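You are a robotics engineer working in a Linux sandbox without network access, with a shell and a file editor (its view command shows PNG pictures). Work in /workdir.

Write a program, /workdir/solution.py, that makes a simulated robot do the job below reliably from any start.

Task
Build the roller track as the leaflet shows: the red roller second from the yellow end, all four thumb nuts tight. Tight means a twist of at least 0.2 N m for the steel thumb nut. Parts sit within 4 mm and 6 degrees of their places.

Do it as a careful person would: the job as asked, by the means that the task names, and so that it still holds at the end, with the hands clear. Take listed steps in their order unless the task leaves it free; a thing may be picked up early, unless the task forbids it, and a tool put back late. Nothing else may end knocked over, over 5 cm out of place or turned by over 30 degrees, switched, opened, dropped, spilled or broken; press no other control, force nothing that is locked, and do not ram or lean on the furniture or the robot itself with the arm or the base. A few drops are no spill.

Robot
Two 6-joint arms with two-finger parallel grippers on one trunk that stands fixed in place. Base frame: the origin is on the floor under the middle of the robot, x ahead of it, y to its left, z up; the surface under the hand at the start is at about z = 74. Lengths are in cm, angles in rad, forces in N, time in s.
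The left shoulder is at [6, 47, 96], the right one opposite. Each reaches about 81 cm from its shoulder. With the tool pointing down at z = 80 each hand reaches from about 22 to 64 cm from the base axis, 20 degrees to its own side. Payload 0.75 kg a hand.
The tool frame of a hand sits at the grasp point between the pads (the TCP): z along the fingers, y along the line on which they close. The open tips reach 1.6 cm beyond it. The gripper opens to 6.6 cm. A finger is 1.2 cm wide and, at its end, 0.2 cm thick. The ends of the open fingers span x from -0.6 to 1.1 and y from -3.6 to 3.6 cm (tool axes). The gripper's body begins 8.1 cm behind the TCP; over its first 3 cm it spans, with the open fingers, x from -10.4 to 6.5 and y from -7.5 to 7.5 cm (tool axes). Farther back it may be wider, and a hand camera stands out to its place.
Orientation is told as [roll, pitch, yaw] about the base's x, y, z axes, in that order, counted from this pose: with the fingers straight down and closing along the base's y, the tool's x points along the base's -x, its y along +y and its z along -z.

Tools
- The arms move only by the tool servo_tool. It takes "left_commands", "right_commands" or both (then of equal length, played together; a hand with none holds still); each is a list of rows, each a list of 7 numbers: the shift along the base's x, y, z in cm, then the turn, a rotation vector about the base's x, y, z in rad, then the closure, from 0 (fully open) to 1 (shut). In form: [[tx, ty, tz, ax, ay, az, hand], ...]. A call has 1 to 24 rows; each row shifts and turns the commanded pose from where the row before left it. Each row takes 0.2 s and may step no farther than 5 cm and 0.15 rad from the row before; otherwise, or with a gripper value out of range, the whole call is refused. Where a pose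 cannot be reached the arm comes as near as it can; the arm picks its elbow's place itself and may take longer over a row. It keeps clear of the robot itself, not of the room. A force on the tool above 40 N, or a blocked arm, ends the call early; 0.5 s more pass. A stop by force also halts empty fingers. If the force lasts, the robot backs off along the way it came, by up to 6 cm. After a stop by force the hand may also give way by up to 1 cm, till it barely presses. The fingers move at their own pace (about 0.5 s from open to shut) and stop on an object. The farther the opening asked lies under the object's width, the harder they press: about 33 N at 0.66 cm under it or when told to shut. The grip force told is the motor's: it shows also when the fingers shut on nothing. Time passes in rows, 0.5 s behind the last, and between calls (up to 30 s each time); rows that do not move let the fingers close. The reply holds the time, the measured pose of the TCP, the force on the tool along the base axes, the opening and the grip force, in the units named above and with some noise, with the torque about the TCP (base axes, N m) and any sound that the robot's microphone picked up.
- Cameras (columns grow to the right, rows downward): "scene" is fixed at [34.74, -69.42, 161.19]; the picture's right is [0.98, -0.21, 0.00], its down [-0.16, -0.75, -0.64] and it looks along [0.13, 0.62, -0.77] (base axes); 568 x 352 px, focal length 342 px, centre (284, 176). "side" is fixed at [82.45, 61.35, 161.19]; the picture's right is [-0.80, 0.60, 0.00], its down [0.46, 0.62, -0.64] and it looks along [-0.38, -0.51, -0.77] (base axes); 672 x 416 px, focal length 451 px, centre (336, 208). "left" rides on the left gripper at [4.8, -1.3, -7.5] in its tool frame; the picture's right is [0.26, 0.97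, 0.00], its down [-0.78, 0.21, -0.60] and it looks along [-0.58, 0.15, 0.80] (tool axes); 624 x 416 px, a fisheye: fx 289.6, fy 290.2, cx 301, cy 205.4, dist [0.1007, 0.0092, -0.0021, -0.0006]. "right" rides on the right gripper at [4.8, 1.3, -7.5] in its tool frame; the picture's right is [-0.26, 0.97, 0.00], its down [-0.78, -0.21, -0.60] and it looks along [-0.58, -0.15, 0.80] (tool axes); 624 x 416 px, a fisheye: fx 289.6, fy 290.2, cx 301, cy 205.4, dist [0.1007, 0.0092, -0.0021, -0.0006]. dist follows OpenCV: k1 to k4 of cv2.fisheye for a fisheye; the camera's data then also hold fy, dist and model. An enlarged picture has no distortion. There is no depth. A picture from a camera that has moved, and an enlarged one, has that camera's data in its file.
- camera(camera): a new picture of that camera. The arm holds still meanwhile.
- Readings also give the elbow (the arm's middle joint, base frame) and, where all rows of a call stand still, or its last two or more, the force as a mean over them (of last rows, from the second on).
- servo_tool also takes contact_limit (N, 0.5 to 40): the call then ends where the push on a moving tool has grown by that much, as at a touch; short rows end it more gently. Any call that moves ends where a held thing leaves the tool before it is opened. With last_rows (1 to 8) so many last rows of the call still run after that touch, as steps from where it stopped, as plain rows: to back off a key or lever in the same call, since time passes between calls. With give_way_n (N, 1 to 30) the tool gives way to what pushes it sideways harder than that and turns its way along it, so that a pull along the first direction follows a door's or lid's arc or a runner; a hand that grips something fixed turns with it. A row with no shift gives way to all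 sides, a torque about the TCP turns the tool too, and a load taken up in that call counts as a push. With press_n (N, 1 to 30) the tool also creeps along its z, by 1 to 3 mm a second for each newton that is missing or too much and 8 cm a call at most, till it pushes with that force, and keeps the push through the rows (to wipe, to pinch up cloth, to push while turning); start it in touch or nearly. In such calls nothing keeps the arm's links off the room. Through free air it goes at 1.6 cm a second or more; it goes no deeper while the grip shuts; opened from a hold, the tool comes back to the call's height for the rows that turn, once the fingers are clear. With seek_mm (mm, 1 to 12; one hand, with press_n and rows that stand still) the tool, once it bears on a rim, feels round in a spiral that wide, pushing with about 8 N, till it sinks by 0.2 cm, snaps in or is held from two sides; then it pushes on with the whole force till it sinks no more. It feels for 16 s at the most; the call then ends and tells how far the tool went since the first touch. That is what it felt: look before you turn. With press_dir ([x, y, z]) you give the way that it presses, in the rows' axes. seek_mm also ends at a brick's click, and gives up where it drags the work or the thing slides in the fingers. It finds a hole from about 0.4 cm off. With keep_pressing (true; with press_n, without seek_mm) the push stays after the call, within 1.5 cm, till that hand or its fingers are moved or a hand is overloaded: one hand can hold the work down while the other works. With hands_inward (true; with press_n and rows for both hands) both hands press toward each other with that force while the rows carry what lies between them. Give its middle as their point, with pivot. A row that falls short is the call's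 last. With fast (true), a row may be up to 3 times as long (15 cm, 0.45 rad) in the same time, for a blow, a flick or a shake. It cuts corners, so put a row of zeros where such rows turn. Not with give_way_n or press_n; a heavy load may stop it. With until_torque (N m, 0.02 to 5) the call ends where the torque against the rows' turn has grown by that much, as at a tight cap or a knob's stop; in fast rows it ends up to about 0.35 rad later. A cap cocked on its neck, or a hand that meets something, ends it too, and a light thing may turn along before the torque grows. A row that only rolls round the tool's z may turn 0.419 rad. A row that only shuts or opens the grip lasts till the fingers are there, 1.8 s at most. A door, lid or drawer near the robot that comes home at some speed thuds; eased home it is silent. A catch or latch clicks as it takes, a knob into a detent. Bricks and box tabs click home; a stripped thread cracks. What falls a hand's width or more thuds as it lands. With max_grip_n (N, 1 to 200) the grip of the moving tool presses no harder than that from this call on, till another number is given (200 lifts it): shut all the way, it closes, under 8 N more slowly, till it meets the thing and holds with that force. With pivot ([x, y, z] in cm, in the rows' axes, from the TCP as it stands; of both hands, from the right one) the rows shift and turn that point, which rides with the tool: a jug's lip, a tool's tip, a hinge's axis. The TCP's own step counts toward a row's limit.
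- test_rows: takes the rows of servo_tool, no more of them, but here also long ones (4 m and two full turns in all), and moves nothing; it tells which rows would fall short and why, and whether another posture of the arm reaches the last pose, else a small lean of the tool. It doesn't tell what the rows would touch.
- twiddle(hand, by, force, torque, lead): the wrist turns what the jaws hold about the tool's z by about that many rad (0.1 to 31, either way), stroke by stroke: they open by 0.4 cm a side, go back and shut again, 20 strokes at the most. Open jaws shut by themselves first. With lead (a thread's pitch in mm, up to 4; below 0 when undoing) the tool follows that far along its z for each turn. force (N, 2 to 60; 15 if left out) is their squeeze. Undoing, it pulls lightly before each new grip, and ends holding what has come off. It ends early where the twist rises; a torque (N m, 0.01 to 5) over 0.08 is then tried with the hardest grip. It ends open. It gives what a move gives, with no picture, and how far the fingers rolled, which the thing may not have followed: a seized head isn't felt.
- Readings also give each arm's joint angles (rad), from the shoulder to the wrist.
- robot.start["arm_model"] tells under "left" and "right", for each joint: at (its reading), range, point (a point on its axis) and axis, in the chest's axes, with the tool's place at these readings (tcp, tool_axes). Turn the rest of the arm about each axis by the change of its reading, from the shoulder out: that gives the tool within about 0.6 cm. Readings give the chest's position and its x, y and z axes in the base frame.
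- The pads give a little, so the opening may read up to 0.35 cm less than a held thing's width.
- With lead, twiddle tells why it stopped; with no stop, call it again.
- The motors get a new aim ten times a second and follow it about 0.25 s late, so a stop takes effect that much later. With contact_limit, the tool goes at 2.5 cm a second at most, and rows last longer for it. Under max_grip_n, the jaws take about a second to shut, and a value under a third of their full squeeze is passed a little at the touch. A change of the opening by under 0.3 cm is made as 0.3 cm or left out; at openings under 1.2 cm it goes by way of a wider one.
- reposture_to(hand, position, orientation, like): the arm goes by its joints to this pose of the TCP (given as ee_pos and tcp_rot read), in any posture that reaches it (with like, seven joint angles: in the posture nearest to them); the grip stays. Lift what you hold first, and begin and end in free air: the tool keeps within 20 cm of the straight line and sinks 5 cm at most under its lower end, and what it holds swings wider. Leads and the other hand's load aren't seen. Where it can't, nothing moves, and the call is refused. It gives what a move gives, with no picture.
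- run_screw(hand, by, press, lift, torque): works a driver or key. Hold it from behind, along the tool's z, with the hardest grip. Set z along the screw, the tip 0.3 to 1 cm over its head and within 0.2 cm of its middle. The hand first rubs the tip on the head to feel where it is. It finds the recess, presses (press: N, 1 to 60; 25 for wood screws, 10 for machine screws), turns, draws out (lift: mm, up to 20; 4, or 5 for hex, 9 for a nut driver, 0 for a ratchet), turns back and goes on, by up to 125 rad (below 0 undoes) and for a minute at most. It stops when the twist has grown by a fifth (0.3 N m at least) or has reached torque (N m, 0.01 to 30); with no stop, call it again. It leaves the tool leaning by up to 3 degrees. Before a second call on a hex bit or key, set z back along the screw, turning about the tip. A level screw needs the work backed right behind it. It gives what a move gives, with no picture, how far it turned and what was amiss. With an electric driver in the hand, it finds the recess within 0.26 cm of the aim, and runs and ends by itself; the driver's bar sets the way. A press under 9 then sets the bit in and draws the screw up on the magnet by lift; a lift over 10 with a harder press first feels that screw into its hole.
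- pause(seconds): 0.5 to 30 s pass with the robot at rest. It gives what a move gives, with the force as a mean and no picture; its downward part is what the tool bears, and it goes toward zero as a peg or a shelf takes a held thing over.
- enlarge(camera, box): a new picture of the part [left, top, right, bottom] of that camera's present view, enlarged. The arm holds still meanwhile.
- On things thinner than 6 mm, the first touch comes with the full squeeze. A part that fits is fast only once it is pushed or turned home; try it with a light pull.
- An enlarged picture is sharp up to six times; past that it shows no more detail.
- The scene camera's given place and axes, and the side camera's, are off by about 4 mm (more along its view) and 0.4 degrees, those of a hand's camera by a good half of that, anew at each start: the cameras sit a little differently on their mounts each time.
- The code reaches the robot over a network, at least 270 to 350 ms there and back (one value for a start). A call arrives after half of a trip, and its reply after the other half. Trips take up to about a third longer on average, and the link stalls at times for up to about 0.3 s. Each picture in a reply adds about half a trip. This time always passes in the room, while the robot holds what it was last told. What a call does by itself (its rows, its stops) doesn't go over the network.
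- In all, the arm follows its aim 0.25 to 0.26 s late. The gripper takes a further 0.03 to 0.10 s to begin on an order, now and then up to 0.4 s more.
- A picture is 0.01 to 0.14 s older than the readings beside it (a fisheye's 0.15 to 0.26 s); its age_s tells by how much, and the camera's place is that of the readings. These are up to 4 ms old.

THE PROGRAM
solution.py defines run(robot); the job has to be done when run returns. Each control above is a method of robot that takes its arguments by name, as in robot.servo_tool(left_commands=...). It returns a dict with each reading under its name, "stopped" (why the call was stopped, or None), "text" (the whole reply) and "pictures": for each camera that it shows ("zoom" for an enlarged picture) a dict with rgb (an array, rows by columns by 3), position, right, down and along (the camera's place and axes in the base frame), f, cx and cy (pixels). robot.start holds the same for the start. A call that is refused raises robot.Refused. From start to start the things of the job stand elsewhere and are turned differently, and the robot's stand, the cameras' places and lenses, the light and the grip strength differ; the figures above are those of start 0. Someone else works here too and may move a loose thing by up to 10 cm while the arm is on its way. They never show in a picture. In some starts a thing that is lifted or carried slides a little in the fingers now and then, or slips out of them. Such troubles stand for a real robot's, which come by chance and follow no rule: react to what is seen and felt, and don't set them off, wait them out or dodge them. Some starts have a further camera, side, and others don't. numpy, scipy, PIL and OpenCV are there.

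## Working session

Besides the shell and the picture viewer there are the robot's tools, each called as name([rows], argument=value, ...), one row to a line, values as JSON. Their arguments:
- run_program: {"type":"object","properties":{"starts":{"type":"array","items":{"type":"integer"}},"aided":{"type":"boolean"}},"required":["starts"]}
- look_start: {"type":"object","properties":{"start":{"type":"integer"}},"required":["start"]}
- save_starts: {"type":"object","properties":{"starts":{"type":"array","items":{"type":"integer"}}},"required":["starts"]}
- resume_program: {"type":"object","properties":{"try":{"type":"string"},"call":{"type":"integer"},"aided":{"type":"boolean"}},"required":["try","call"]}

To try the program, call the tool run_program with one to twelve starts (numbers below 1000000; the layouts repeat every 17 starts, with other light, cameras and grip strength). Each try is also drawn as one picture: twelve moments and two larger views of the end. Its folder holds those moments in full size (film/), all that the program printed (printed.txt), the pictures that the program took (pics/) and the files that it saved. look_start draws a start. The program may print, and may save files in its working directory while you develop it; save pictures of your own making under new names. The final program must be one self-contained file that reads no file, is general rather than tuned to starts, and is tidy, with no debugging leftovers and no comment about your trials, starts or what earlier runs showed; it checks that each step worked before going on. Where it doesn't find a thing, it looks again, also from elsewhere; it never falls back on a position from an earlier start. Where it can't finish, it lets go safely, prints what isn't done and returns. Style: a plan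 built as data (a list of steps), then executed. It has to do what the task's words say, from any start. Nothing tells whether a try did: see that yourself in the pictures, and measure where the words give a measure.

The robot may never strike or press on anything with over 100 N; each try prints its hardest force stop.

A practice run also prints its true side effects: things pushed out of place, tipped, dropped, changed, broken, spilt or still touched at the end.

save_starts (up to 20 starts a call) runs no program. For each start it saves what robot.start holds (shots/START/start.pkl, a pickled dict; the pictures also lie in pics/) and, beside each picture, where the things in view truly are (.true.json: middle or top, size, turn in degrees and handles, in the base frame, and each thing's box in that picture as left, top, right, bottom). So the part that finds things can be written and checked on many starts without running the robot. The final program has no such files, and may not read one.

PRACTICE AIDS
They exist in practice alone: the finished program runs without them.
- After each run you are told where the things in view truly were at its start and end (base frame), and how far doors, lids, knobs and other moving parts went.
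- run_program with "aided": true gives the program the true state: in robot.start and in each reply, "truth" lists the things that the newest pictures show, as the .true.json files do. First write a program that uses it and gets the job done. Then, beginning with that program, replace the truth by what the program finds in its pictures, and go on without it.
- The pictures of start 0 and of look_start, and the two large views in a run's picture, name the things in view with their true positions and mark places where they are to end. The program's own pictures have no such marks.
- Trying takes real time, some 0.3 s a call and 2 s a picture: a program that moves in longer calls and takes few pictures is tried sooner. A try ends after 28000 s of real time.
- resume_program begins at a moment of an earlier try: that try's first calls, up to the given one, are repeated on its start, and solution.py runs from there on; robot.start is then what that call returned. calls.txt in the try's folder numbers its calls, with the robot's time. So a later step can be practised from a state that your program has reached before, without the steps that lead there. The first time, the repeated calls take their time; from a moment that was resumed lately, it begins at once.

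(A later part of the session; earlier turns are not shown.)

```bash
cd /workdir/dev; cat src/e_bench.py; cat m.py
```

```text
# ---------------------------------------------------------------- the table and what lies on it

CELL, CORNER, GRID = 0.25, np.array([14.0, -72.0]), (260, 576)
CLEARANCE = 1.8
FINE_PLACES = np.dstack(np.meshgrid(*[np.arange(2 * count) * CELL / 2 for count in GRID], indexing="ij")) + CORNER
CELL_PLACES = FINE_PLACES[::2, ::2].copy()


@dataclass(eq=False)
class Part:
    kind: Kind
    seat: np.ndarray            # its place in the frame's axes
    placed: np.ndarray = None   # where it lies, once it has been found
    held: np.ndarray = None     # its pose in the tool's axes, while it is in a hand
    holder: Arm = None          # the arm that last took it
    taken: np.ndarray = None    # the tool's pose when it did
    opening: float = None       # what the opening read then
    mounted: bool = False
    tight: bool = False


def misplacement(kind, placed, wanted):
    """How far a part lies from a place, and by what angle; turns that leave it as it is do not count."""
    axes = (0, 2) if kind.round_about is None else (kind.round_about,)
    return np.linalg.norm((placed - wanted)[:3, 3]), \
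        max(np.linalg.norm(np.cross(placed[:3, axis], wanted[:3, axis])) for axis in axes)


def cell_values(grid, points):
    cells = np.clip(np.round((points[..., :2] - CORNER) / CELL).astype(int), 0, np.subtract(GRID, 1))
    return grid[cells[..., 0], cells[..., 1]]


def footprint(placed, length, width):
    corners = np.array([(1, 1, 0), (1, -1, 0), (-1, -1, 0), (-1, 1, 0)]) * (length / 2, width / 2, 0)
    return carry(placed, corners)[:, :2]


def paint(grid, corners, value):
    cells = np.round((corners - CORNER)[:, ::-1] / CELL * 16).astype(np.int32)
    cv2.fillConvexPoly(grid, cv2.convexHull(cells), value, shift=4)


def distances(taken):
    return cv2.distanceTransform((taken == 0).astype(np.uint8), cv2.DIST_L2, 5) * CELL


def grown(mask, margin):
    return distances(mask) <= margin


def despeckled(mask, cells):
    return cv2.morphologyEx(mask.astype(np.uint8), cv2.MORPH_OPEN, np.ones((cells, cells)))


def hand_points(opening):
    """Points on the fingers, and on the underside and the sides of the gripper's body, in the tool's axes."""
    rise, along, out = (axis.ravel() for axis in np.meshgrid(np.linspace(0, 6.5, 14), np.linspace(-1, 1, 5), (0, 1)))
    finger = np.c_[0.28 + along * (0.6 + 0.28 * rise), opening / 2 + out * (0.2 + 0.37 * rise), FINGERTIP - rise]
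    body = np.stack(np.meshgrid(np.arange(-10.5, 7, 0.7), np.arange(-7.7, 8, 0.7), -7.3), axis=-1).reshape(-1, 3)
    rim = body[np.any((body == body.min(axis=0)) | (body == body.max(axis=0)), axis=1, where=(True, True, False))]
    return np.concatenate([finger, finger * (1, -1, 1), body, *(rim[::2] - back * Z for back in (1.5, 3, 4.5, 6))])


def crowding(tool):
    """By how much the wrist and its motor come too near to the edge of the plate that carries the arms."""
    x, _, z = carry(tool, np.array([(-0.8, 0, -10.5), (-9.1, 0, -12.9)])).T
    return max(0.0, *((9.3, 4.5) - np.hypot(np.maximum(x - 16.8, 0), np.maximum(np.abs(z - 82.5) - 1, 0))))


def clear_rise(tool, least, heights):
    """How high above a pose the wide open hand clears all things."""
    points = carry(tool, hand_points(FULL_OPENING + 1))
    return max(least, np.max(cell_values(heights, points) - points[:, 2]) + 1.0)


@dataclass
class Hold:
    """A way to carry a part: the tool's poses where it takes the part and where it leaves it."""
    cost: float
    hand: str
    take: np.ndarray
    leave: np.ndarray


class Bench:
    """What is known of the table: its extent, what stands fixed on it, the frame and the parts."""

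    def __init__(self, calibration):
        self.calibration = calibration
        self.parts = [Part(kind, seat) for kind, seats in LEAFLET.items() for seat in seats]
        self.table = np.zeros(GRID, np.uint8)
        self.ground = np.full(GRID, TABLE, np.float32)
        self.lane = np.zeros(GRID, np.uint8)
        self.way = None
        self.shunned = []       # the tool's poses in which a step has failed more than once

    def lying(self, but=None):
        return [part for part in self.parts
                if part is not but and part.held is None and self.place_of(part) is not None]

    def missing(self):
        return [part for part in self.parts if self.place_of(part) is None]

    def loose(self, kind):
        return [part for part in self.parts if part.kind is kind and not part.mounted]

    def share_out(self, kind):
        """Gives the leftmost loose part of a kind to the leftmost free seat, and so on."""
        parts = [part for part in self.loose(kind) if part.placed is not None]
        parts.sort(key=lambda part: self.seat_of(part)[1, 3])
        for part, placed in zip(parts, sorted((part.placed for part in parts), key=lambda placed: placed[1, 3])):
            part.placed = placed

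    def map_ground(self, bare, dark):
        """Notes what is neither bare table, nor the frame, nor a part: the roller rests and the leaflet."""
        movable, near = np.zeros(GRID, np.uint8), np.zeros(GRID, np.uint8)
        paint(movable, footprint(self.calibration.frame(), 2 * FRAME_LENGTH, 2 * FRAME_OUTER), 1)
        for part in self.lying():
            on_rest = part.kind.round_about == 0 and not part.mounted and np.mean(cell_values(
                dark, carry(part.placed, np.array([(x, y, 0) for x in (-3, 0, 3) for y in (-2.3, 2.3)])))) > 0.4
            paint(near if on_rest else movable, footprint(self.place_of(part), *part.kind.size[:2]), 1)
        rests = despeckled((dark | near) & ~grown(movable, 0.3), 13)
        taken = despeckled(~bare & ~grown(movable, 2.5) | grown(rests, 0.2), 5) > 0
        leaning = np.where(grown(rests, 4) | grown(movable, 4), 0, 1.7 * (CELL_PLACES[..., 0] - 64))
        self.ground = (TABLE + (taken | (self.table == 0)) * np.maximum(leaning, 0.7)).astype(np.float32)

    def seat_of(self, part):
        """Where a part rests on the frame; a nut that has not been screwed down rests on top of the thread."""
        return shifted(self.calibration.frame() @ part.seat, (part.kind is NUT and not part.tight) * THREAD * Z)

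    def place_of(self, part):
        return self.seat_of(part) if part.mounted else part.placed

    def heights(self, without=None):
        """How high things stand on each cell."""
        frame, grid = self.calibration.frame(), np.full(GRID, TABLE, np.float32)
        blocks = [(TABLE + WALL_TOP, footprint(frame @ pose(side * STUD_Y * Y), 34, 2.3)) for side in (-1, 1)]
        blocks += [(TABLE + PIN_TOP, footprint(frame @ pose((x, y, 0)), 1, 1))
                   for x in (-BAR_X, BAR_X) for y in (-PIN_Y, PIN_Y)]
        blocks += [(TABLE + BAR_TOP, footprint(frame @ pose(x * X), 2.4, 15)) for x in (-BAR_X, BAR_X)]
        blocks += [(TABLE + STUD_TOP, footprint(frame @ pose((x, y, 0)), 0.9, 0.9))
                   for x in (-STUD_X, STUD_X) for y in (-STUD_Y, STUD_Y)]
        for part in self.lying(without):
            placed, (length, width, height) = self.place_of(part), part.kind.size
            if part.kind.round_about == 0:
                blocks += [(placed[2, 3] + up * height, footprint(placed, long * length, wide * width)) for
                           up, wide, long in ((0.1, 0.95, 0.85), (0.35, 0.65, 0.85), (0.5, 0.3, 0.85), (0.12, 0.25, 1))]
            else:
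                hull = carry(placed, part.kind.hull())
                blocks.append((hull[:, 2].max(), hull[:, :2]))
        for height, corners in sorted(blocks, key=lambda block: block[0]):
            paint(grid, corners, height)
        return np.maximum(grid, self.ground * self.table)

    @staticmethod
    def propped(kind, placed, heights):
        """The pose in which a long part, let down over a place, comes to rest on what stands there."""
        along, slopes = np.linspace(-0.5, 0.5, 50) * kind.size[0], np.linspace(-0.4, 0.4, 81)
        under = cell_values(heights, carry(placed, along[:, None] * X)) - TABLE
        under = under - (kind.round_about == 0) * (np.abs(along) > 7.1) * (1.5 - AXLE_RADIUS)
        rises = np.max(under - slopes[:, None] * along, axis=1)
        pitch = rotation(np.cross(placed[:3, 0], Z) * np.arctan(slopes[rises.argmin()]))
        return pose(placed[:3, 3] + rises.min() * Z, pitch @ placed[:3, :3])

    def tool_cost(self, hand, tool, heights, points):
        """How awkward a pose is for an arm; infinite if it, or the way down to it, is out of reach."""
        joints = np.array([self.calibration.joints(hand, shifted(tool, rise * Z)) for rise in (0, 4)])
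        wrist = tool[:3, 3] - HAND_LENGTH * tool[:3, 2]
        if np.any(joints < JOINT_LOW) or np.any(joints > JOINT_HIGH) or (wrist[0] < 20 and abs(wrist[1]) < 27):
            return np.inf
        points = carry(tool, points)
        overlap = max(0.0, np.max(cell_values(heights, points) - points[:, 2]))
        stretch = max(0.0, 0.75 - joints[:, 2].min())
        bend = max(0.0, joints[:, 4].max() - 1.75, (0.65 - joints[:, 4].min()) / 5)
        shunned = any(np.all(np.abs(tool - other) < (0.3, 0.3, 0.3, 3.5)) for other in self.shunned)
        return 2 * stretch + 15 * bend + 0.05 * joints[0, 5] ** 2 + 3 * overlap + 2 * crowding(tool) + 1.5 * shunned

    def best_tool(self, hand, kind, placed, grip, heights, points):
        """The least awkward pose of the tool, with its cost, that has this grip on a part that lies so."""
        tools = [(placed @ spin @ grip, lean) for spin, lean in kind.spins()]
        return min(((self.tool_cost(hand, tool, heights, points) + 4 * lean ** 2, tool) for tool, lean in tools),
                   key=lambda option: option[0])

    def hold(self, hand, part, start, target, mounting=False):
        """The best way for a hand to carry a part from one place to another; None if there is none.

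        A rail that need not be aimed at the studs is better taken by its middle, where its weight cannot swing it.
        """
        kind, best, heights = part.kind, None, self.heights(part)
        points = hand_points(kind.size[1] + 1.2), hand_points(kind.size[1] + 0.4)
        steps = 0 if mounting and kind is NUT else 3 if mounting else 5
        offsets = (0, kind.offset / 2, kind.offset) if kind is RAIL and not mounting else (kind.offset,)
        for offset, tilt in itertools.product(offsets, sorted(np.arange(-steps, steps + 1) * 0.12, key=abs)):
            cost, grip, tools = 6 * tilt ** 2 + 0.4 * (offset - offsets[0]), kind.grip(tilt, offset), []
            for placed, fingers in zip((start, target), points):
                if cost < (best.cost if best else 8):
                    extra, tool = self.best_tool(hand, kind, kind.upright(placed), grip, heights, fingers)
                    cost, tools = cost + extra, tools + [tool]
            if cost < (best.cost if best else 8):
                best = Hold(cost, hand, *tools)
        return best

    def best_hold(self, part, start, target, mounting=False):
        holds = [self.hold(hand, part, start, target, mounting) for hand in HANDS]
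        return min(filter(None, holds), key=lambda hold: hold.cost, default=None)

    def turning_hold(self, part, lie):
        """The best way to lift a tipped part and lay it down turned toward upright, or else where it can be turned."""
        kind, heights, holds, tip = part.kind, self.heights(part), [], pose(axes=rotation(lie))
        points, grips = hand_points(np.ptp(kind.hull() @ tip[1, :3]) + 1.0), kind.tipped_grips(lie)
        level, turns = part.placed @ inverse(tip), np.arange(12) * np.pi / 6
        level = level @ pose(axes=rotation(np.pi * (level[2, 2] < 0) * X))
        symmetry = 2 if kind is not NUT else 12 if np.sin(lie[1]) < 0.15 else 1
        alike = [level @ flat(0, 0, turn, 0) @ tip for turn in turns[::12 // symmetry]]

        def laid(spots, lie):
            return [kind.tipped(*spot[:2, 3], heading(level) + turn, lie) for spot in spots for turn in turns]

        def options(hand, places):
            """For each place and each grip: the tool's pose and its cost; and whether the part has room there."""
            tools = np.array([[placed @ grip for grip, _ in grips] for placed in places])
            costs = np.array([[self.tool_cost(hand, tool, heights, points) for tool in row] for row in tools])
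            free = [cell_values(heights, carry(placed, kind.hull() * 1.3)).max() < TABLE + 0.1 for placed in places]
            return tools, costs + [cost for _, cost in grips], np.where(free, 0, np.inf)[:, None]

        for hand in HANDS:
            spots = [part.placed] + self.spots(part, (hand,), 50, False)[6:]
            takes, taking, _ = options(hand, alike)
            turned, turning, turned_room = options(hand, laid(spots, kind.righted(lie)))
            moved, moving, moved_room = options(hand, laid(spots, lie))
            onward = 3 + np.min(moving + np.min(turning + turned_room, axis=0), axis=1, keepdims=True)
            leaves, leaving = np.r_[turned, moved], np.r_[turning + turned_room, moving + moved_room + onward]
            takes = takes[taking.argmin(axis=0), np.arange(len(grips))]
            swing, travel = (np.linalg.norm((leaves - takes)[..., :2, axis], axis=-1) for axis in (1, 3))
            costs = taking.min(axis=0) + leaving + 0.02 * travel + 0.01 * kind.size[0] * swing
            best = np.unravel_index(costs.argmin(), costs.shape)
            astray = self.frame_is_near() and not self.hold(hand, part, self.target(part), self.target(part), True)
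            holds.append(Hold(costs[best] + 2.5 * astray, hand, takes[best[1]], leaves[best]))
        return min((hold for hold in holds if hold.cost < 12), key=lambda hold: hold.cost, default=None)

    def low_way(self, arm, part, goal):
        """Poses along the lowest arc on which a held part clears all things, and would not fall off the table."""
        hull = carry(part.held, part.kind.hull())
        sway = np.abs(hull[:, :1]) * (0, 0.06, 0.06 + 0.016 * abs(part.held[0, 3]))
        points = np.r_[hand_points(arm.opening), hull + sway, hull + sway * (1, -1, 1)]
        heights = cv2.dilate(self.heights(), cv2.getStructuringElement(cv2.MORPH_ELLIPSE, (15, 15)))
        inland, lever, ways = distances(self.table == 0), max(14, np.abs(points[:, 0]).max()), []
        for bulge in (0, -4, 4, -8, 8, -13, 13):
            tools = [arm.tool] + arm.arc(arm.tool, goal, 2.0, lever, bulge)
            needed = np.array([tool[2, 3] + CLEARANCE + np.max(cell_values(heights, moved) - moved[:, 2])
                               for tool in tools for moved in [carry(tool, points)]])
            rows = np.arange(len(tools))
            levels = np.max(needed - 2.0 * np.maximum(np.abs(rows[:, None] - rows) - 1, 0), axis=1)
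            tools = [shifted(tool, (level - tool[2, 3]) * Z) for tool, level in zip(tools, levels)]
            places = np.array([(tool @ part.held)[:3, 3] for tool in tools])
            cramped = np.maximum(0, 24 - np.linalg.norm(places[:, :2] - SHOULDER[arm.hand][:2], axis=1))
            near_edge = np.maximum(0, 9 - cell_values(inland, places))
            over_things = cell_values(heights, places) - TABLE
            ways.append((np.sum(places[:, 2] - TABLE + 2 * near_edge + 20 * cramped + 3 * over_things), tools))
        return min(ways, key=lambda way: way[0])[1]

    def in_lane(self, part, placed):
        points = carry(placed, np.linspace(-0.5, 0.5, 20)[:, None] * (part.kind.size[0] - part.kind.size[1]) * X)
        return cell_values(distances(self.lane), points).min() < part.kind.size[1] / 2 + 1.0

    def spots(self, part, hands, reach, off_lane):
        """Free places for a part, the best first, that lie within the reach of these hands."""
        length, width, height = part.kind.size
        taken = np.uint8(np.maximum(self.heights(part), self.ground) > TABLE + 0.1)
        paint(taken, footprint(self.calibration.frame(), 2 * FRAME_LENGTH, 2 * FRAME_OUTER), 1)
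        for other in self.lying(part):
            if other.kind.round_about == 0 and not other.mounted:
                paint(taken, footprint(other.placed, other.kind.size[0] + 1, other.kind.size[1] + 2.5), 1)
        room = distances(taken)
        lane_room = distances(self.lane) if off_lane else np.full(GRID, 99.0)
        x, y, yaw = (axis.ravel() for axis in np.meshgrid(np.arange(24, 60, 1.5), np.arange(-60, 61, 1.5),
                                                          np.arange(12 if length > width else 1) * np.pi / 12))
        middles = np.stack([x, y], axis=1)
        along = np.linspace(-0.5, 0.5, int(length))[:, None] * (length - width)
        points = middles[:, None] + along * np.stack([np.cos(yaw), np.sin(yaw)], axis=1)[:, None]
        gaps = cell_values(room, points) - width / 2
        pinched = np.abs(along[:, 0]) < part.kind.offset + 2.5
        spans = np.array([np.linalg.norm(middles - SHOULDER[hand][:2], axis=1) for hand in hands])
        usable = (gaps.min(axis=1) > 1.0) & (gaps[:, pinched].min(axis=1) > 1.6) & (spans.max(axis=0) < reach) \
            & (spans.min(axis=0) > 24) & (cell_values(lane_room, points).min(axis=1) > width / 2 + 2.3)
        cost = 0.02 * np.linalg.norm(middles - part.placed[:2, 3], axis=1) \
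            + 0.3 * np.maximum(spans.max(axis=0) - 54, 0) \
            - 0.5 * np.minimum(gaps.min(axis=1), 2.5) - 0.5 * np.minimum(gaps[:, pinched].min(axis=1), 3.5) \
            - 0.08 * np.minimum(cell_values(distances(self.table == 0), middles), 12)
        order = [index for index in np.argsort(np.where(usable, cost, np.inf))[:40] if usable[index]]
        return [flat(x[index], y[index], yaw[index], TABLE + height / 2) for index in order[:6] + order[6::6]]

    def plan_drag(self):
        """Finds where upright hands reach all four studs, and a way there that passes the roller rests."""
        start = self.calibration.frame()
        fixed = ((self.ground > TABLE) & (distances(self.table == 0) > 1.5) | ~grown(self.table, 3)).astype(np.uint8)
        room, overhang = distances(fixed), distances(self.table)
        corners = np.c_[footprint(np.eye(4), 2 * FRAME_LENGTH, 2 * FRAME_OUTER), np.zeros(4)]
        rim = np.linspace(corners, np.roll(corners, 1, axis=0), 40).reshape(-1, 3)
        needed = min(0.9, cell_values(room, carry(start, rim)).min() - 0.2)
        square = np.pi / 2 * np.sign(heading(start))
        options = []
        for x, y, yaw in itertools.product(np.arange(31, 43, 0.5), np.arange(-8, 9), np.linspace(-0.18, 0.18, 7)):
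            place = flat(x, y, square + yaw)
            studs = carry(place, corners * (STUD_X / FRAME_LENGTH, STUD_Y / FRAME_OUTER, 0))[:, None, :2]
            span = np.linalg.norm(studs - [SHOULDER[hand][:2] for hand in HANDS], axis=2).min(axis=1).max()
            gap = cell_values(room, carry(place, rim)).min()
            if gap > needed:
                options.append((max(span - 55, 0) ** 2 + 0.05 * (y - 0.5) ** 2 + 40 * yaw ** 2 - min(gap, 4) / 2
                                + 3 * cell_values(overhang, carry(place, corners * 1.1)).max(), place))
        for _, place in sorted(options, key=lambda option: option[0]):
            for share in (0, 0.4, 0.7, 1):
                via = shifted(start, share * (place[0, 3] - start[0, 3]) * X)
                way = [between(*ends, part) for ends in ((start, via), (via, place)) for part in np.linspace(0, 1, 12)]
                if min(cell_values(room, carry(placed, rim)).min() for placed in way) > min(needed, 0.8):
                    self.lane[:] = 0
                    for placed in way:
                        paint(self.lane, carry(placed, corners)[:, :2], 1)
                    self.way = [start, via, place] if share else [start, place]
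                    return
        raise Trouble("there is no room to draw the frame nearer")

    def frame_is_near(self):
        if self.way is None or self.lane.any():
            return False
        short_by = np.linalg.norm((self.calibration.frame() - self.way[-1])[:2, 3])
        return short_by < 2 or any(part.mounted for part in self.parts)

    def target(self, part):
        """Where a part belongs once the frame has been drawn nearer."""
        return (self.way[-1] if self.lane.any() else self.calibration.frame()) @ part.seat

    def ready_cost(self, part, placed):
        """How awkward it is to mount a part straight from a place; infinite if it lies in the frame's way."""
        hold = None if self.in_lane(part, placed) else self.best_hold(part, placed, self.target(part), mounting=True)
        return hold.cost if hold else np.inf

    def next_spot(self, part):
        """Where to lay a part that is not ready: a place to mount it from, or else one where both hands reach."""
        mounter = self.best_hold(part, self.target(part), self.target(part), mounting=True)
        if mounter is None:
            raise Trouble(f"the place of the {part.kind.name} is out of reach")

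        def taking_cost(placed):
            hold = self.hold(mounter.hand, part, placed, placed)
            return hold.cost if hold else np.inf

        options, now = [], taking_cost(part.placed)
        areas = (("left",), 57, True), (("right",), 57, True), (HANDS, 58, True), (HANDS, 58, False), (HANDS, 66, False)
        spots = [spot for area in areas for spot in self.spots(part, *area)]
        if part.kind is NUT and now == np.inf:
            spots += [shifted(self.seat_of(rail), (RAIL.size[2] + NUT.size[2]) / 2 * Z)
                      for rail in self.parts if rail.kind is RAIL and rail.mounted]
        for spot in spots:
            first = self.best_hold(part, part.placed, spot)
            if first:
                relay = taking_cost(spot)
                onward = min(self.ready_cost(part, spot), 2.0 + relay if relay < now - 1.0 else np.inf)
                options.append((first.cost + onward, spot))
        return min(options, key=lambda option: option[0], default=(np.inf, None))
# m.py run cols scale name...
import sys,cv2,numpy as np,glob
d,n,sc=sys.argv[1],int(sys.argv[2]),float(sys.argv[3]); ims=[]
for a in sys.argv[4:]:
    f=(glob.glob(f'/workdir/runs/{d}/pics/{a}*.png')+glob.glob(f'/workdir/runs/{d}/film/{a}*.png'))[0]
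    im=cv2.resize(cv2.imread(f),None,fx=sc,fy=sc,interpolation=cv2.INTER_AREA); cv2.putText(im,f.split('/')[-1],(4,14),0,.5,(0,255,255),1); ims.append(im)
h=max(i.shape[0] for i in ims); w=max(i.shape[1] for i in ims)
ims=[np.pad(i,((0,h-i.shape[0]),(0,w-i.shape[1]),(0,0))) for i in ims]
while len(ims)%n: ims.append(ims[0]*0)
cv2.imwrite('/tmp/v.png',np.vstack([np.hstack(ims[i:i+n]) for i in range(0,len(ims),n)]))
```

```bash
cd /workdir/dev; cat src/g_hands.py
```

```text
# ---------------------------------------------------------------- handling

STROKE = 2.7
TIGHT = 0.2
WRIST_FRICTION = 0.05
# Poses from the frame's middle (x, y, z, yaw) that show it well once it stands near.
NEAR_VIEWS = ((0, 10, 18, 0), (0, 18, 14, -1.57))


class Builder(Watcher):
    """The actions that the plan is made of. Each checks its own outcome and raises Trouble if it failed."""

    def hover(self, hand, tool, least):
        """Brings the open hand over a pose, clear of all things, and takes a picture from there."""
        arm, rise = self.rig.arms[hand], clear_rise(tool, least, self.bench.heights())
        self.park(self.rig.arms[OTHER[hand]])
        arm.order_opening(FULL_OPENING)
        arm.follow(arm.route(within_reach(hand, shifted(tool, rise * Z)), EMPTY_HEIGHT))
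        return arm.look()

    def grip(self, arm, part, take):
        """Lowers the hand round a part and shuts it."""
        kind, held = part.kind, inverse(take) @ part.placed
        width = np.ptp(carry(held, kind.hull())[:, 1]) if kind.round_about is None else kind.size[1]
        fingers = carry(take, hand_points(width + 1.3))
        cramped = np.any(cell_values(self.bench.heights(part), fingers) > fingers[:, 2] + 1.0)
        arm.open_to(min(width + (0.7 if cramped else 1.3), FULL_OPENING))
        for rise, tolerance in ((kind.size[2] / 2 - kind.tips + 1.5, 0.25), (0, 0.16)):
            arm.move(shifted(take, rise * Z))
            arm.settle(shifted(take, rise * Z), tolerance, tries=2)
        arm.open_to(0)
        report("   opening", "%.2f" % arm.opening, self.rig.reply[arm.hand + "_gripper_force"], 10 * (arm.tool - take)[:3, 3])
        if abs(arm.opening - kind.gripped - width + kind.size[1]) > 0.14:
            raise Trouble(f"the grip on the {kind.name} failed")
        part.held, part.holder, part.taken, part.opening = inverse(arm.tool) @ part.placed, arm, arm.tool, arm.opening
        part.held[1, 3] = 0

    def take(self, part, target, mounting=False):
        """Grips a part so that it can be left at the target; gives the arm and the tool's pose there."""
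        kind, hold = part.kind, self.bench.best_hold(part, part.placed, target, mounting)
        if hold is None:
            raise Trouble(f"no hand can carry the {kind.name} there")
        report("TAKE", kind.name, hold.hand, "%.2f" % hold.cost, part.placed[:3, 3], "to", target[:3, 3], "mounting" * mounting)
        picture, examined = self.hover(hold.hand, hold.take, 4.5), self.in_doubt(part)
        seen = self.see_part(picture, part, part.placed, 0.42, 0.6, 0.2)
        if seen is not None and (examined or self.stands_upright(picture, kind, seen)):
            arm, take = self.rig.arms[hold.hand], seen @ inverse(part.placed) @ hold.take
            part.placed = seen
            self.grip(arm, part, take)
            picture = self.look_at_held(arm, part)
            holes = self.holes_shown(picture, kind, inverse(self.calibration.mount(arm.hand)) @ part.held)
            if examined or kind is NUT or kind is RAIL and not mounting or holes > 0.2:
                return arm, hold.leave
            self.let_go(arm, part, 1.0)
        self.doubts.append(part.placed[:2, 3])
        raise Trouble(f"the {kind.name} does not lie as it did")

    def put_right(self, part):
        """Looks at a part from all sides, and turns it upright if it has tipped over."""
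        for _ in range(6):
            lie = ON_END if part.kind is END_STOP and abs(part.placed[2, 0]) > 0.9 else self.examine(part)
            if lie == UPRIGHT:
                return
            hold = lie and self.bench.turning_hold(part, lie)
            if hold is None:
                break
            self.turn_over(part, hold)
        raise Trouble(f"the {part.kind.name} cannot be set upright")

    def put_all_right(self):
        for part in self.bench.parts:
            if not part.mounted and self.in_doubt(part):
                self.put_right(part)

    def turn_over(self, part, hold):
        arm = self.rig.arms[hold.hand]
        report("TURN", part.kind.name, hold.hand, "%.2f" % hold.cost, hold.take[:3, 3], hold.take[:3, 2], hold.leave[:3, 3], hold.leave[:3, 2])
        self.hover(hold.hand, hold.take, 6.0)
        self.grip(arm, part, hold.take)
        self.carry_to(arm, part, shifted(hold.leave, CLEARANCE * Z))
        self.touch_down(arm, part, hold.leave)
        part.placed, part.held = arm.tool @ part.held, None
        arm.open_to(arm.opening + 0.9)
        arm.move(shifted(arm.tool, -3 * arm.tool[:3, 2]), 0.7)
        self.withdraw(arm, arm.opening)

    def withdraw(self, arm, opening):
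        arm.open_to(opening)
        arm.move(within_reach(arm.hand, shifted(arm.tool, 4.5 * Z)))

    def let_go(self, arm, part, gap):
        part.placed, part.held = part.kind.upright(arm.tool @ part.held), None
        self.withdraw(arm, part.kind.size[1] + gap)

    def look_at_held(self, arm, part):
        if abs(arm.opening - part.opening) > 0.5:
            raise Trouble(f"the {part.kind.name} has slipped out of the hand")
        picture = arm.look()
        self.see_held(picture, part)
        return picture

    def carry_to(self, arm, part, goal):
        tools = self.bench.low_way(arm, part, goal)
        report("   carry", len(tools), np.array([tool[2, 3] for tool in tools]))
        first, last = within_reach(arm.hand, tools[0]), within_reach(arm.hand, tools[-1])
        arm.follow(arm.line(arm.tool, first, 1.5) + arm.through(tools[1:]) + arm.line(last, goal, 1.5))

    def bring_over(self, arm, part, leave, rise):
        """Carries the held part to above its target, and measures there how it sits in the hand."""
        self.carry_to(arm, part, within_reach(arm.hand, shifted(leave, rise * Z)))
        return self.look_at_held(arm, part)

    @staticmethod
    def aim(part, target, leave):
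        """The tool's pose, near the planned one, that puts the held part on its target."""
        kind, now = part.kind, leave @ part.held
        if kind.round_about is None:
            wanted = max((target @ spin for spin, _ in kind.spins()), key=lambda placed: dot(placed[:3, 0], now[:3, 0]))
        else:
            mine, its = now[:3, kind.round_about], target[:3, kind.round_about]
            wanted = pose(target[:3, 3], rotation(np.cross(mine, its) * np.sign(dot(mine, its))) @ now[:3, :3])
        if np.linalg.norm(rotation_vector(wanted[:3, :3] @ now[:3, :3].T)) > 0.3:
            raise Trouble(f"the {kind.name} has swung too far in the hand")
        return wanted @ inverse(part.held)

    def touch_down(self, arm, part, goal):
        arm.move(shifted(goal, 0.6 * Z))
        for depth in (0.1, 0.3):
            arm.move(shifted(goal, -depth * Z), 0.7, touching=True)
            report("   lay", 10 * (arm.tool - goal)[:3, 3], arm.lead * 1000)
        if arm.tool[2, 3] > goal[2, 3] + 0.8:
            raise Trouble(f"something is in the way of the {part.kind.name}")
        arm.relax()

    def lay_down(self, arm, part, target, leave):
        self.bring_over(arm, part, leave, CLEARANCE + 0.3)
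        self.touch_down(arm, part, self.aim(part, target, leave))
        self.let_go(arm, part, 1.0)

    def transfer(self, part, target):
        """Takes a part from the table and lays it down elsewhere on it."""
        arm, leave = self.take(part, target)
        self.lay_down(arm, part, target, leave)
        arm.open_to(FULL_OPENING)
        laid = flat(*part.placed[:2, 3], heading(part.placed), target[2, 3])
        part.placed = self.see_part(arm.look(), part, laid, 0.42)
        if part.placed is None:
            raise Trouble(f"the {part.kind.name} does not lie where it was laid")

    def make_ready(self, part):
        """Lays a part where it is out of the frame's way, and where the hand that will mount it can take it."""
        for _ in range(4):
            now = self.bench.ready_cost(part, part.placed)
            cost, spot = self.bench.next_spot(part) if now > 1.5 else (np.inf, None)
            if cost >= now:
                break
            self.transfer(part, spot)
        if self.bench.ready_cost(part, part.placed) == np.inf:
            raise Trouble(f"the {part.kind.name} cannot be brought within reach")

    def lay_ready(self, kind):
        for part in sorted(self.bench.loose(kind), key=lambda part: part.placed[0, 3]):
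            self.make_ready(part)

    def wiggle(self, arm, goal, radius, turn):
        """Circles round a pose that lies below the touch, and turns to and fro."""
        path = []
        for share in np.linspace(0, 1, 17):
            angle, size = 2.5 * 2 * np.pi * share, min(1, 0.45 + share, 10 * (1 - share))
            offset = size * radius * np.array([np.cos(angle), np.sin(angle), 0])
            swung = pose(goal[:3, 3] + offset, rotation(size * turn * np.sin(angle / 1.25) * Z) @ goal[:3, :3])
            path.append(self.calibration.joints(arm.hand, swung))
        arm.follow(path, touching=True)

    def line_up(self, arm, part, leave):
        """Holds the part just above its seat."""
        kind, seat = part.kind, self.bench.seat_of(part)
        for _ in range(3):
            goal = self.aim(part, seat, leave)
            above = shifted(goal, (kind.entry + 0.4) * Z)
            arm.move(above)
            arm.settle(above, 0.11, kind.size[0] / 3, 5)
            self.look_at_held(arm, part)
            if np.linalg.norm((self.aim(part, seat, leave) - goal)[:3, 3]) < 0.15:
                break

    def height_over_seat(self, arm, part):
        """How far the higher end of the held part is seen to be above its seat."""
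        self.look_at_held(arm, part)
        placed = arm.tool @ part.held
        return placed[2, 3] + part.kind.span * abs(placed[2, 0]) - self.bench.seat_of(part)[2, 3]

    def press_in(self, arm, part, leave):
        """Lowers the held part onto its pins or into its slots; tells whether it has gone home."""
        kind, seat = part.kind, self.bench.seat_of(part)
        for depth, enough in ((kind.entry - 0.7, kind.entry - 0.26), (-0.15, 0.35))[kind is NUT:]:
            offset = depth * Z
            arm.move(shifted(self.aim(part, seat, leave), offset), 1.0, touching=True)
            for radius in (0.2, 0.28, 0.35, 0.42, None):
                height = self.height_over_seat(arm, part)
                report("   insert", kind.name, "%.1f" % depth, radius, round(height - max(depth, 0), 2), 10 * (arm.tool @ part.held - seat)[:2, 3], arm.lead * 1000)
                if height < enough:
                    break
                if radius is None:
                    return False
                # A soft arm that presses down also slides outward, so the circle is shifted against that.
                goal = self.aim(part, seat, leave)
                offset = offset + np.clip((goal - arm.tool)[:3, 3], -0.25, 0.25) * (1, 1, 0)
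                self.wiggle(arm, shifted(goal, offset), radius, radius / 10)
                self.calibration.loosen_frame(0.04, 0.002)
        arm.relax()
        return True

    def set_in(self, arm, part, leave):
        kind = part.kind
        rise = 5.3 if kind is NUT else kind.entry + 2.0
        for _ in range(3):
            if not self.check_frame(self.bring_over(arm, part, leave, rise)):
                arm.move(within_reach(arm.hand, shifted(leave, (rise + 3) * Z + 6 * leave[:3, 0])))
                self.check_frame(self.look_at_held(arm, part))
            self.line_up(arm, part, leave)
            self.unsure = part
            if self.press_in(arm, part, leave):
                return self.let_go(arm, part, 0.7)
        raise Trouble(f"the {kind.name} does not go in")

    def check_seated(self, pictures, part):
        if not self.is_seated(pictures, part):
            self.unsure, part.mounted, part.tight = part, False, False
            raise Trouble(f"the {part.kind.name} is not in its place")

    def mount(self, part):
        self.make_ready(part)
        arm, leave = self.take(part, self.bench.seat_of(part), mounting=True)
        self.set_in(arm, part, leave)
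        part.mounted = True
        arm.open_to(FULL_OPENING)
        picture = arm.look()
        self.calibration.loosen_frame(0.03, 0.002)
        self.check_frame(picture)
        self.check_seated([picture], part)

    def straddle(self, arm, part, clearance, behind=0.0):
        """Sets the upright fingers round a nut on its stud, with their tips this far above the rail."""
        axes = rotation(np.cross(arm.tool[:3, 2], -Z)) @ arm.tool[:3, :3]
        place = carry(self.calibration.frame(), np.r_[part.seat[:2, 3], RAIL_TOP + clearance + FINGERTIP])
        goal = pose(place - behind * axes[:, 0], axes)
        report("   straddle", 10 * (arm.tool - goal)[:3, 3])
        if np.linalg.norm((arm.tool - goal)[:3, 3] * (1, 1, 0.7)) > 0.17:
            arm.move(goal)
            arm.settle(goal, 0.13, 1.0)
            arm.relax()

    def wind_back(self, arm, angle):
        """Lifts the hand off the nut and turns it to a wrist angle."""
        self.withdraw(arm, 4.2)
        arm.fix_command()
        arm.roll(angle)

    def run_down(self, arm, part):
        """Spins a nut down, stroke by stroke, until it meets the rail."""
        self.wind_back(arm, -STROKE)
        for _ in range(10):
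            self.straddle(arm, part, 0.6)
            arm.order_opening(0)
            stopped = arm.roll(STROKE, 0.245, until_torque=0.1)
            report("   stroke", stopped, "%.2f %.2f" % (arm.joints[5], arm.opening), self.rig.reply[arm.hand + "_ft_torque"])
            if stopped or abs(arm.opening - NUT.gripped) > 0.3:
                return
            arm.order_opening(4.2)
            arm.roll(-STROKE)

    def snug(self, arm, part):
        """Turns a nut on in short steps; gives the twist that it bore."""
        self.wind_back(arm, -0.5)
        self.straddle(arm, part, 0.35, 0.15)
        arm.order_opening(0)
        twists = [0.0]
        for angle in -0.5 + 0.06 * np.arange(1, 13):
            if arm.roll(angle, rest=3) or abs(arm.opening - NUT.gripped) > 0.14:
                break
            twists.append(self.rig.reply[arm.hand + "_ft_torque"][2] - WRIST_FRICTION)
            if min(twists[-2:]) > 1.3 * TIGHT:
                break
        report("   snug", [round(each, 2) for each in twists], self.rig.reply[arm.hand + "_gripper_force"], arm.opening)
        return max(map(min, zip(twists, twists[1:])), default=0.0)

    def tighten(self, part):
        seat = self.bench.seat_of(part)
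        hold = self.bench.best_hold(part, seat, seat, mounting=True)
        if hold is None:
            raise Trouble("no hand reaches the thumb nut")
        arm, twist = self.rig.arms[hold.hand], 0.0
        self.check_frame(self.hover(hold.hand, hold.take, 4.5))
        for margin in (1.2, 1.15, 1.1, 1.0):
            if twist < TIGHT / 2:
                self.run_down(arm, part)
            twist = max(twist, self.snug(arm, part))
            if twist >= margin * TIGHT:
                break
        self.withdraw(arm, 4.2)
        if twist < TIGHT:
            raise Trouble("the thumb nut does not get tight")
        part.tight = True
        arm.open_to(FULL_OPENING)
        picture = arm.look()
        self.check_frame(picture)
        self.check_seated([picture], part)

    def wall_grip(self, hand):
        """The tool's pose, in the frame's axes, that pinches the near wall on this hand's side."""
        frame, heights, points = self.calibration.frame(), self.bench.heights(), hand_points(3.8)
        end, near = np.sign(frame[1, 0]) * SIDE[hand], -np.sign(frame[0, 1])
        pinch = pose((STUD_X * end, 8.65 * near, WALL_TOP - 1.4), rotation(np.pi / 2 * (1 + end) * Z))
        options = [pinch @ pose(axes=rotation(tilt * Y) @ ONTO) for tilt in np.arange(0, -0.7, -0.1)]
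        return min(options, key=lambda grip: self.bench.tool_cost(hand, frame @ grip, heights, points) + 3 * grip[2, 2])

    def slide_frame(self, grips):
        """Slides the gripped frame along its way."""
        frame = self.calibration.frame()
        for place in self.bench.way[1:]:
            start, count = frame, int(np.linalg.norm((place - frame)[:2, 3]) / 4) + 1
            for share in np.linspace(0, 1, count + 1)[1:]:
                frame = between(start, place, share)
                self.calibration.put_frame(frame, 0.4, 0.02)
                paths = {arm: [arm.joints] + arm.line(arm.tool, frame @ grip, 1.0) for arm, grip in grips.items()}
                self.rig.play({arm: np.add(path, arm.lead) for arm, path in paths.items()}, touching=True)
                if any(np.linalg.norm((arm.tool - frame @ grip)[:3, 3]) > 2 for arm, grip in grips.items()):
                    raise Trouble("the frame does not follow")

    def draw_frame(self):
        """Pinches the frame's near wall with both hands and draws it to the front of the table."""
        bench, arms = self.bench, self.rig.arms.values()
        self.survey()
        if any(bench.in_lane(part, part.placed) for part in bench.parts if not part.mounted) \
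                or np.linalg.norm((self.calibration.frame() - bench.way[0])[:2, 3]) > 1.5:
            raise Trouble("the frame's way is not free")
        grips = {arm: self.wall_grip(arm.hand) for arm in arms}
        for arm in arms:
            arm.order_opening(3.8)
            arm.follow(arm.route(within_reach(arm.hand, shifted(self.calibration.frame() @ grips[arm], 7 * Z)), 90))
            self.check_frame(arm.look())
        frame = self.calibration.frame()
        for rise in (3.9, 3.9, 0, 0):
            self.rig.move({arm: shifted(frame @ grips[arm], rise * Z) for arm in arms}, 2.0)
        try:
            for arm in arms:
                arm.open_to(0)
            if any(abs(arm.opening - 2.25) > 0.3 for arm in arms):
                raise Trouble("the grip on the frame failed")
            self.slide_frame({arm: inverse(frame) @ arm.tool for arm in arms})
        finally:
            self.rig.play({arm: arm.commands([arm.joints]) for arm in arms})
            for arm in arms:
                arm.open_to(4.2)
            self.rig.move({arm: within_reach(arm.hand, shifted(arm.tool, 9 * Z)) for arm in arms}, 2.5)
        bench.lane[:] = 0
        if sum(self.check_frame(picture) for picture in self.frame_views(NEAR_VIEWS)) < 2 or not bench.frame_is_near():
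            raise Trouble("the frame has not come near enough")

    def inspect(self):
        """Looks at the finished track from both sides."""
        pictures = list(self.frame_views(NEAR_VIEWS + ((-6, 6, 16, 0),)))
        for picture in pictures:
            self.check_frame(picture)
        for part in self.bench.parts:
            self.check_seated(pictures, part)

    def free_hands(self):
        """Lays down what is still held where it was taken from, and moves both hands out of the way."""
        for part in self.bench.parts:
            if part.held is not None:
                arm = part.holder
                self.doubts.append((arm.tool @ part.held)[:2, 3])
                try:
                    if abs(arm.opening - part.opening) < 0.5:
                        self.carry_to(arm, part, within_reach(arm.hand, shifted(part.taken, (CLEARANCE + 1) * Z)))
                        self.touch_down(arm, part, part.taken)
                finally:
                    part.held = None
        for arm in self.rig.arms.values():
            if arm.tool[2, 3] < EMPTY_HEIGHT + 3:
                self.withdraw(arm, min(max(arm.opening, 2.4) + 1.0, FULL_OPENING))
            arm.order_opening(FULL_OPENING)
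        for arm in self.rig.arms.values():
            self.park(arm)
```

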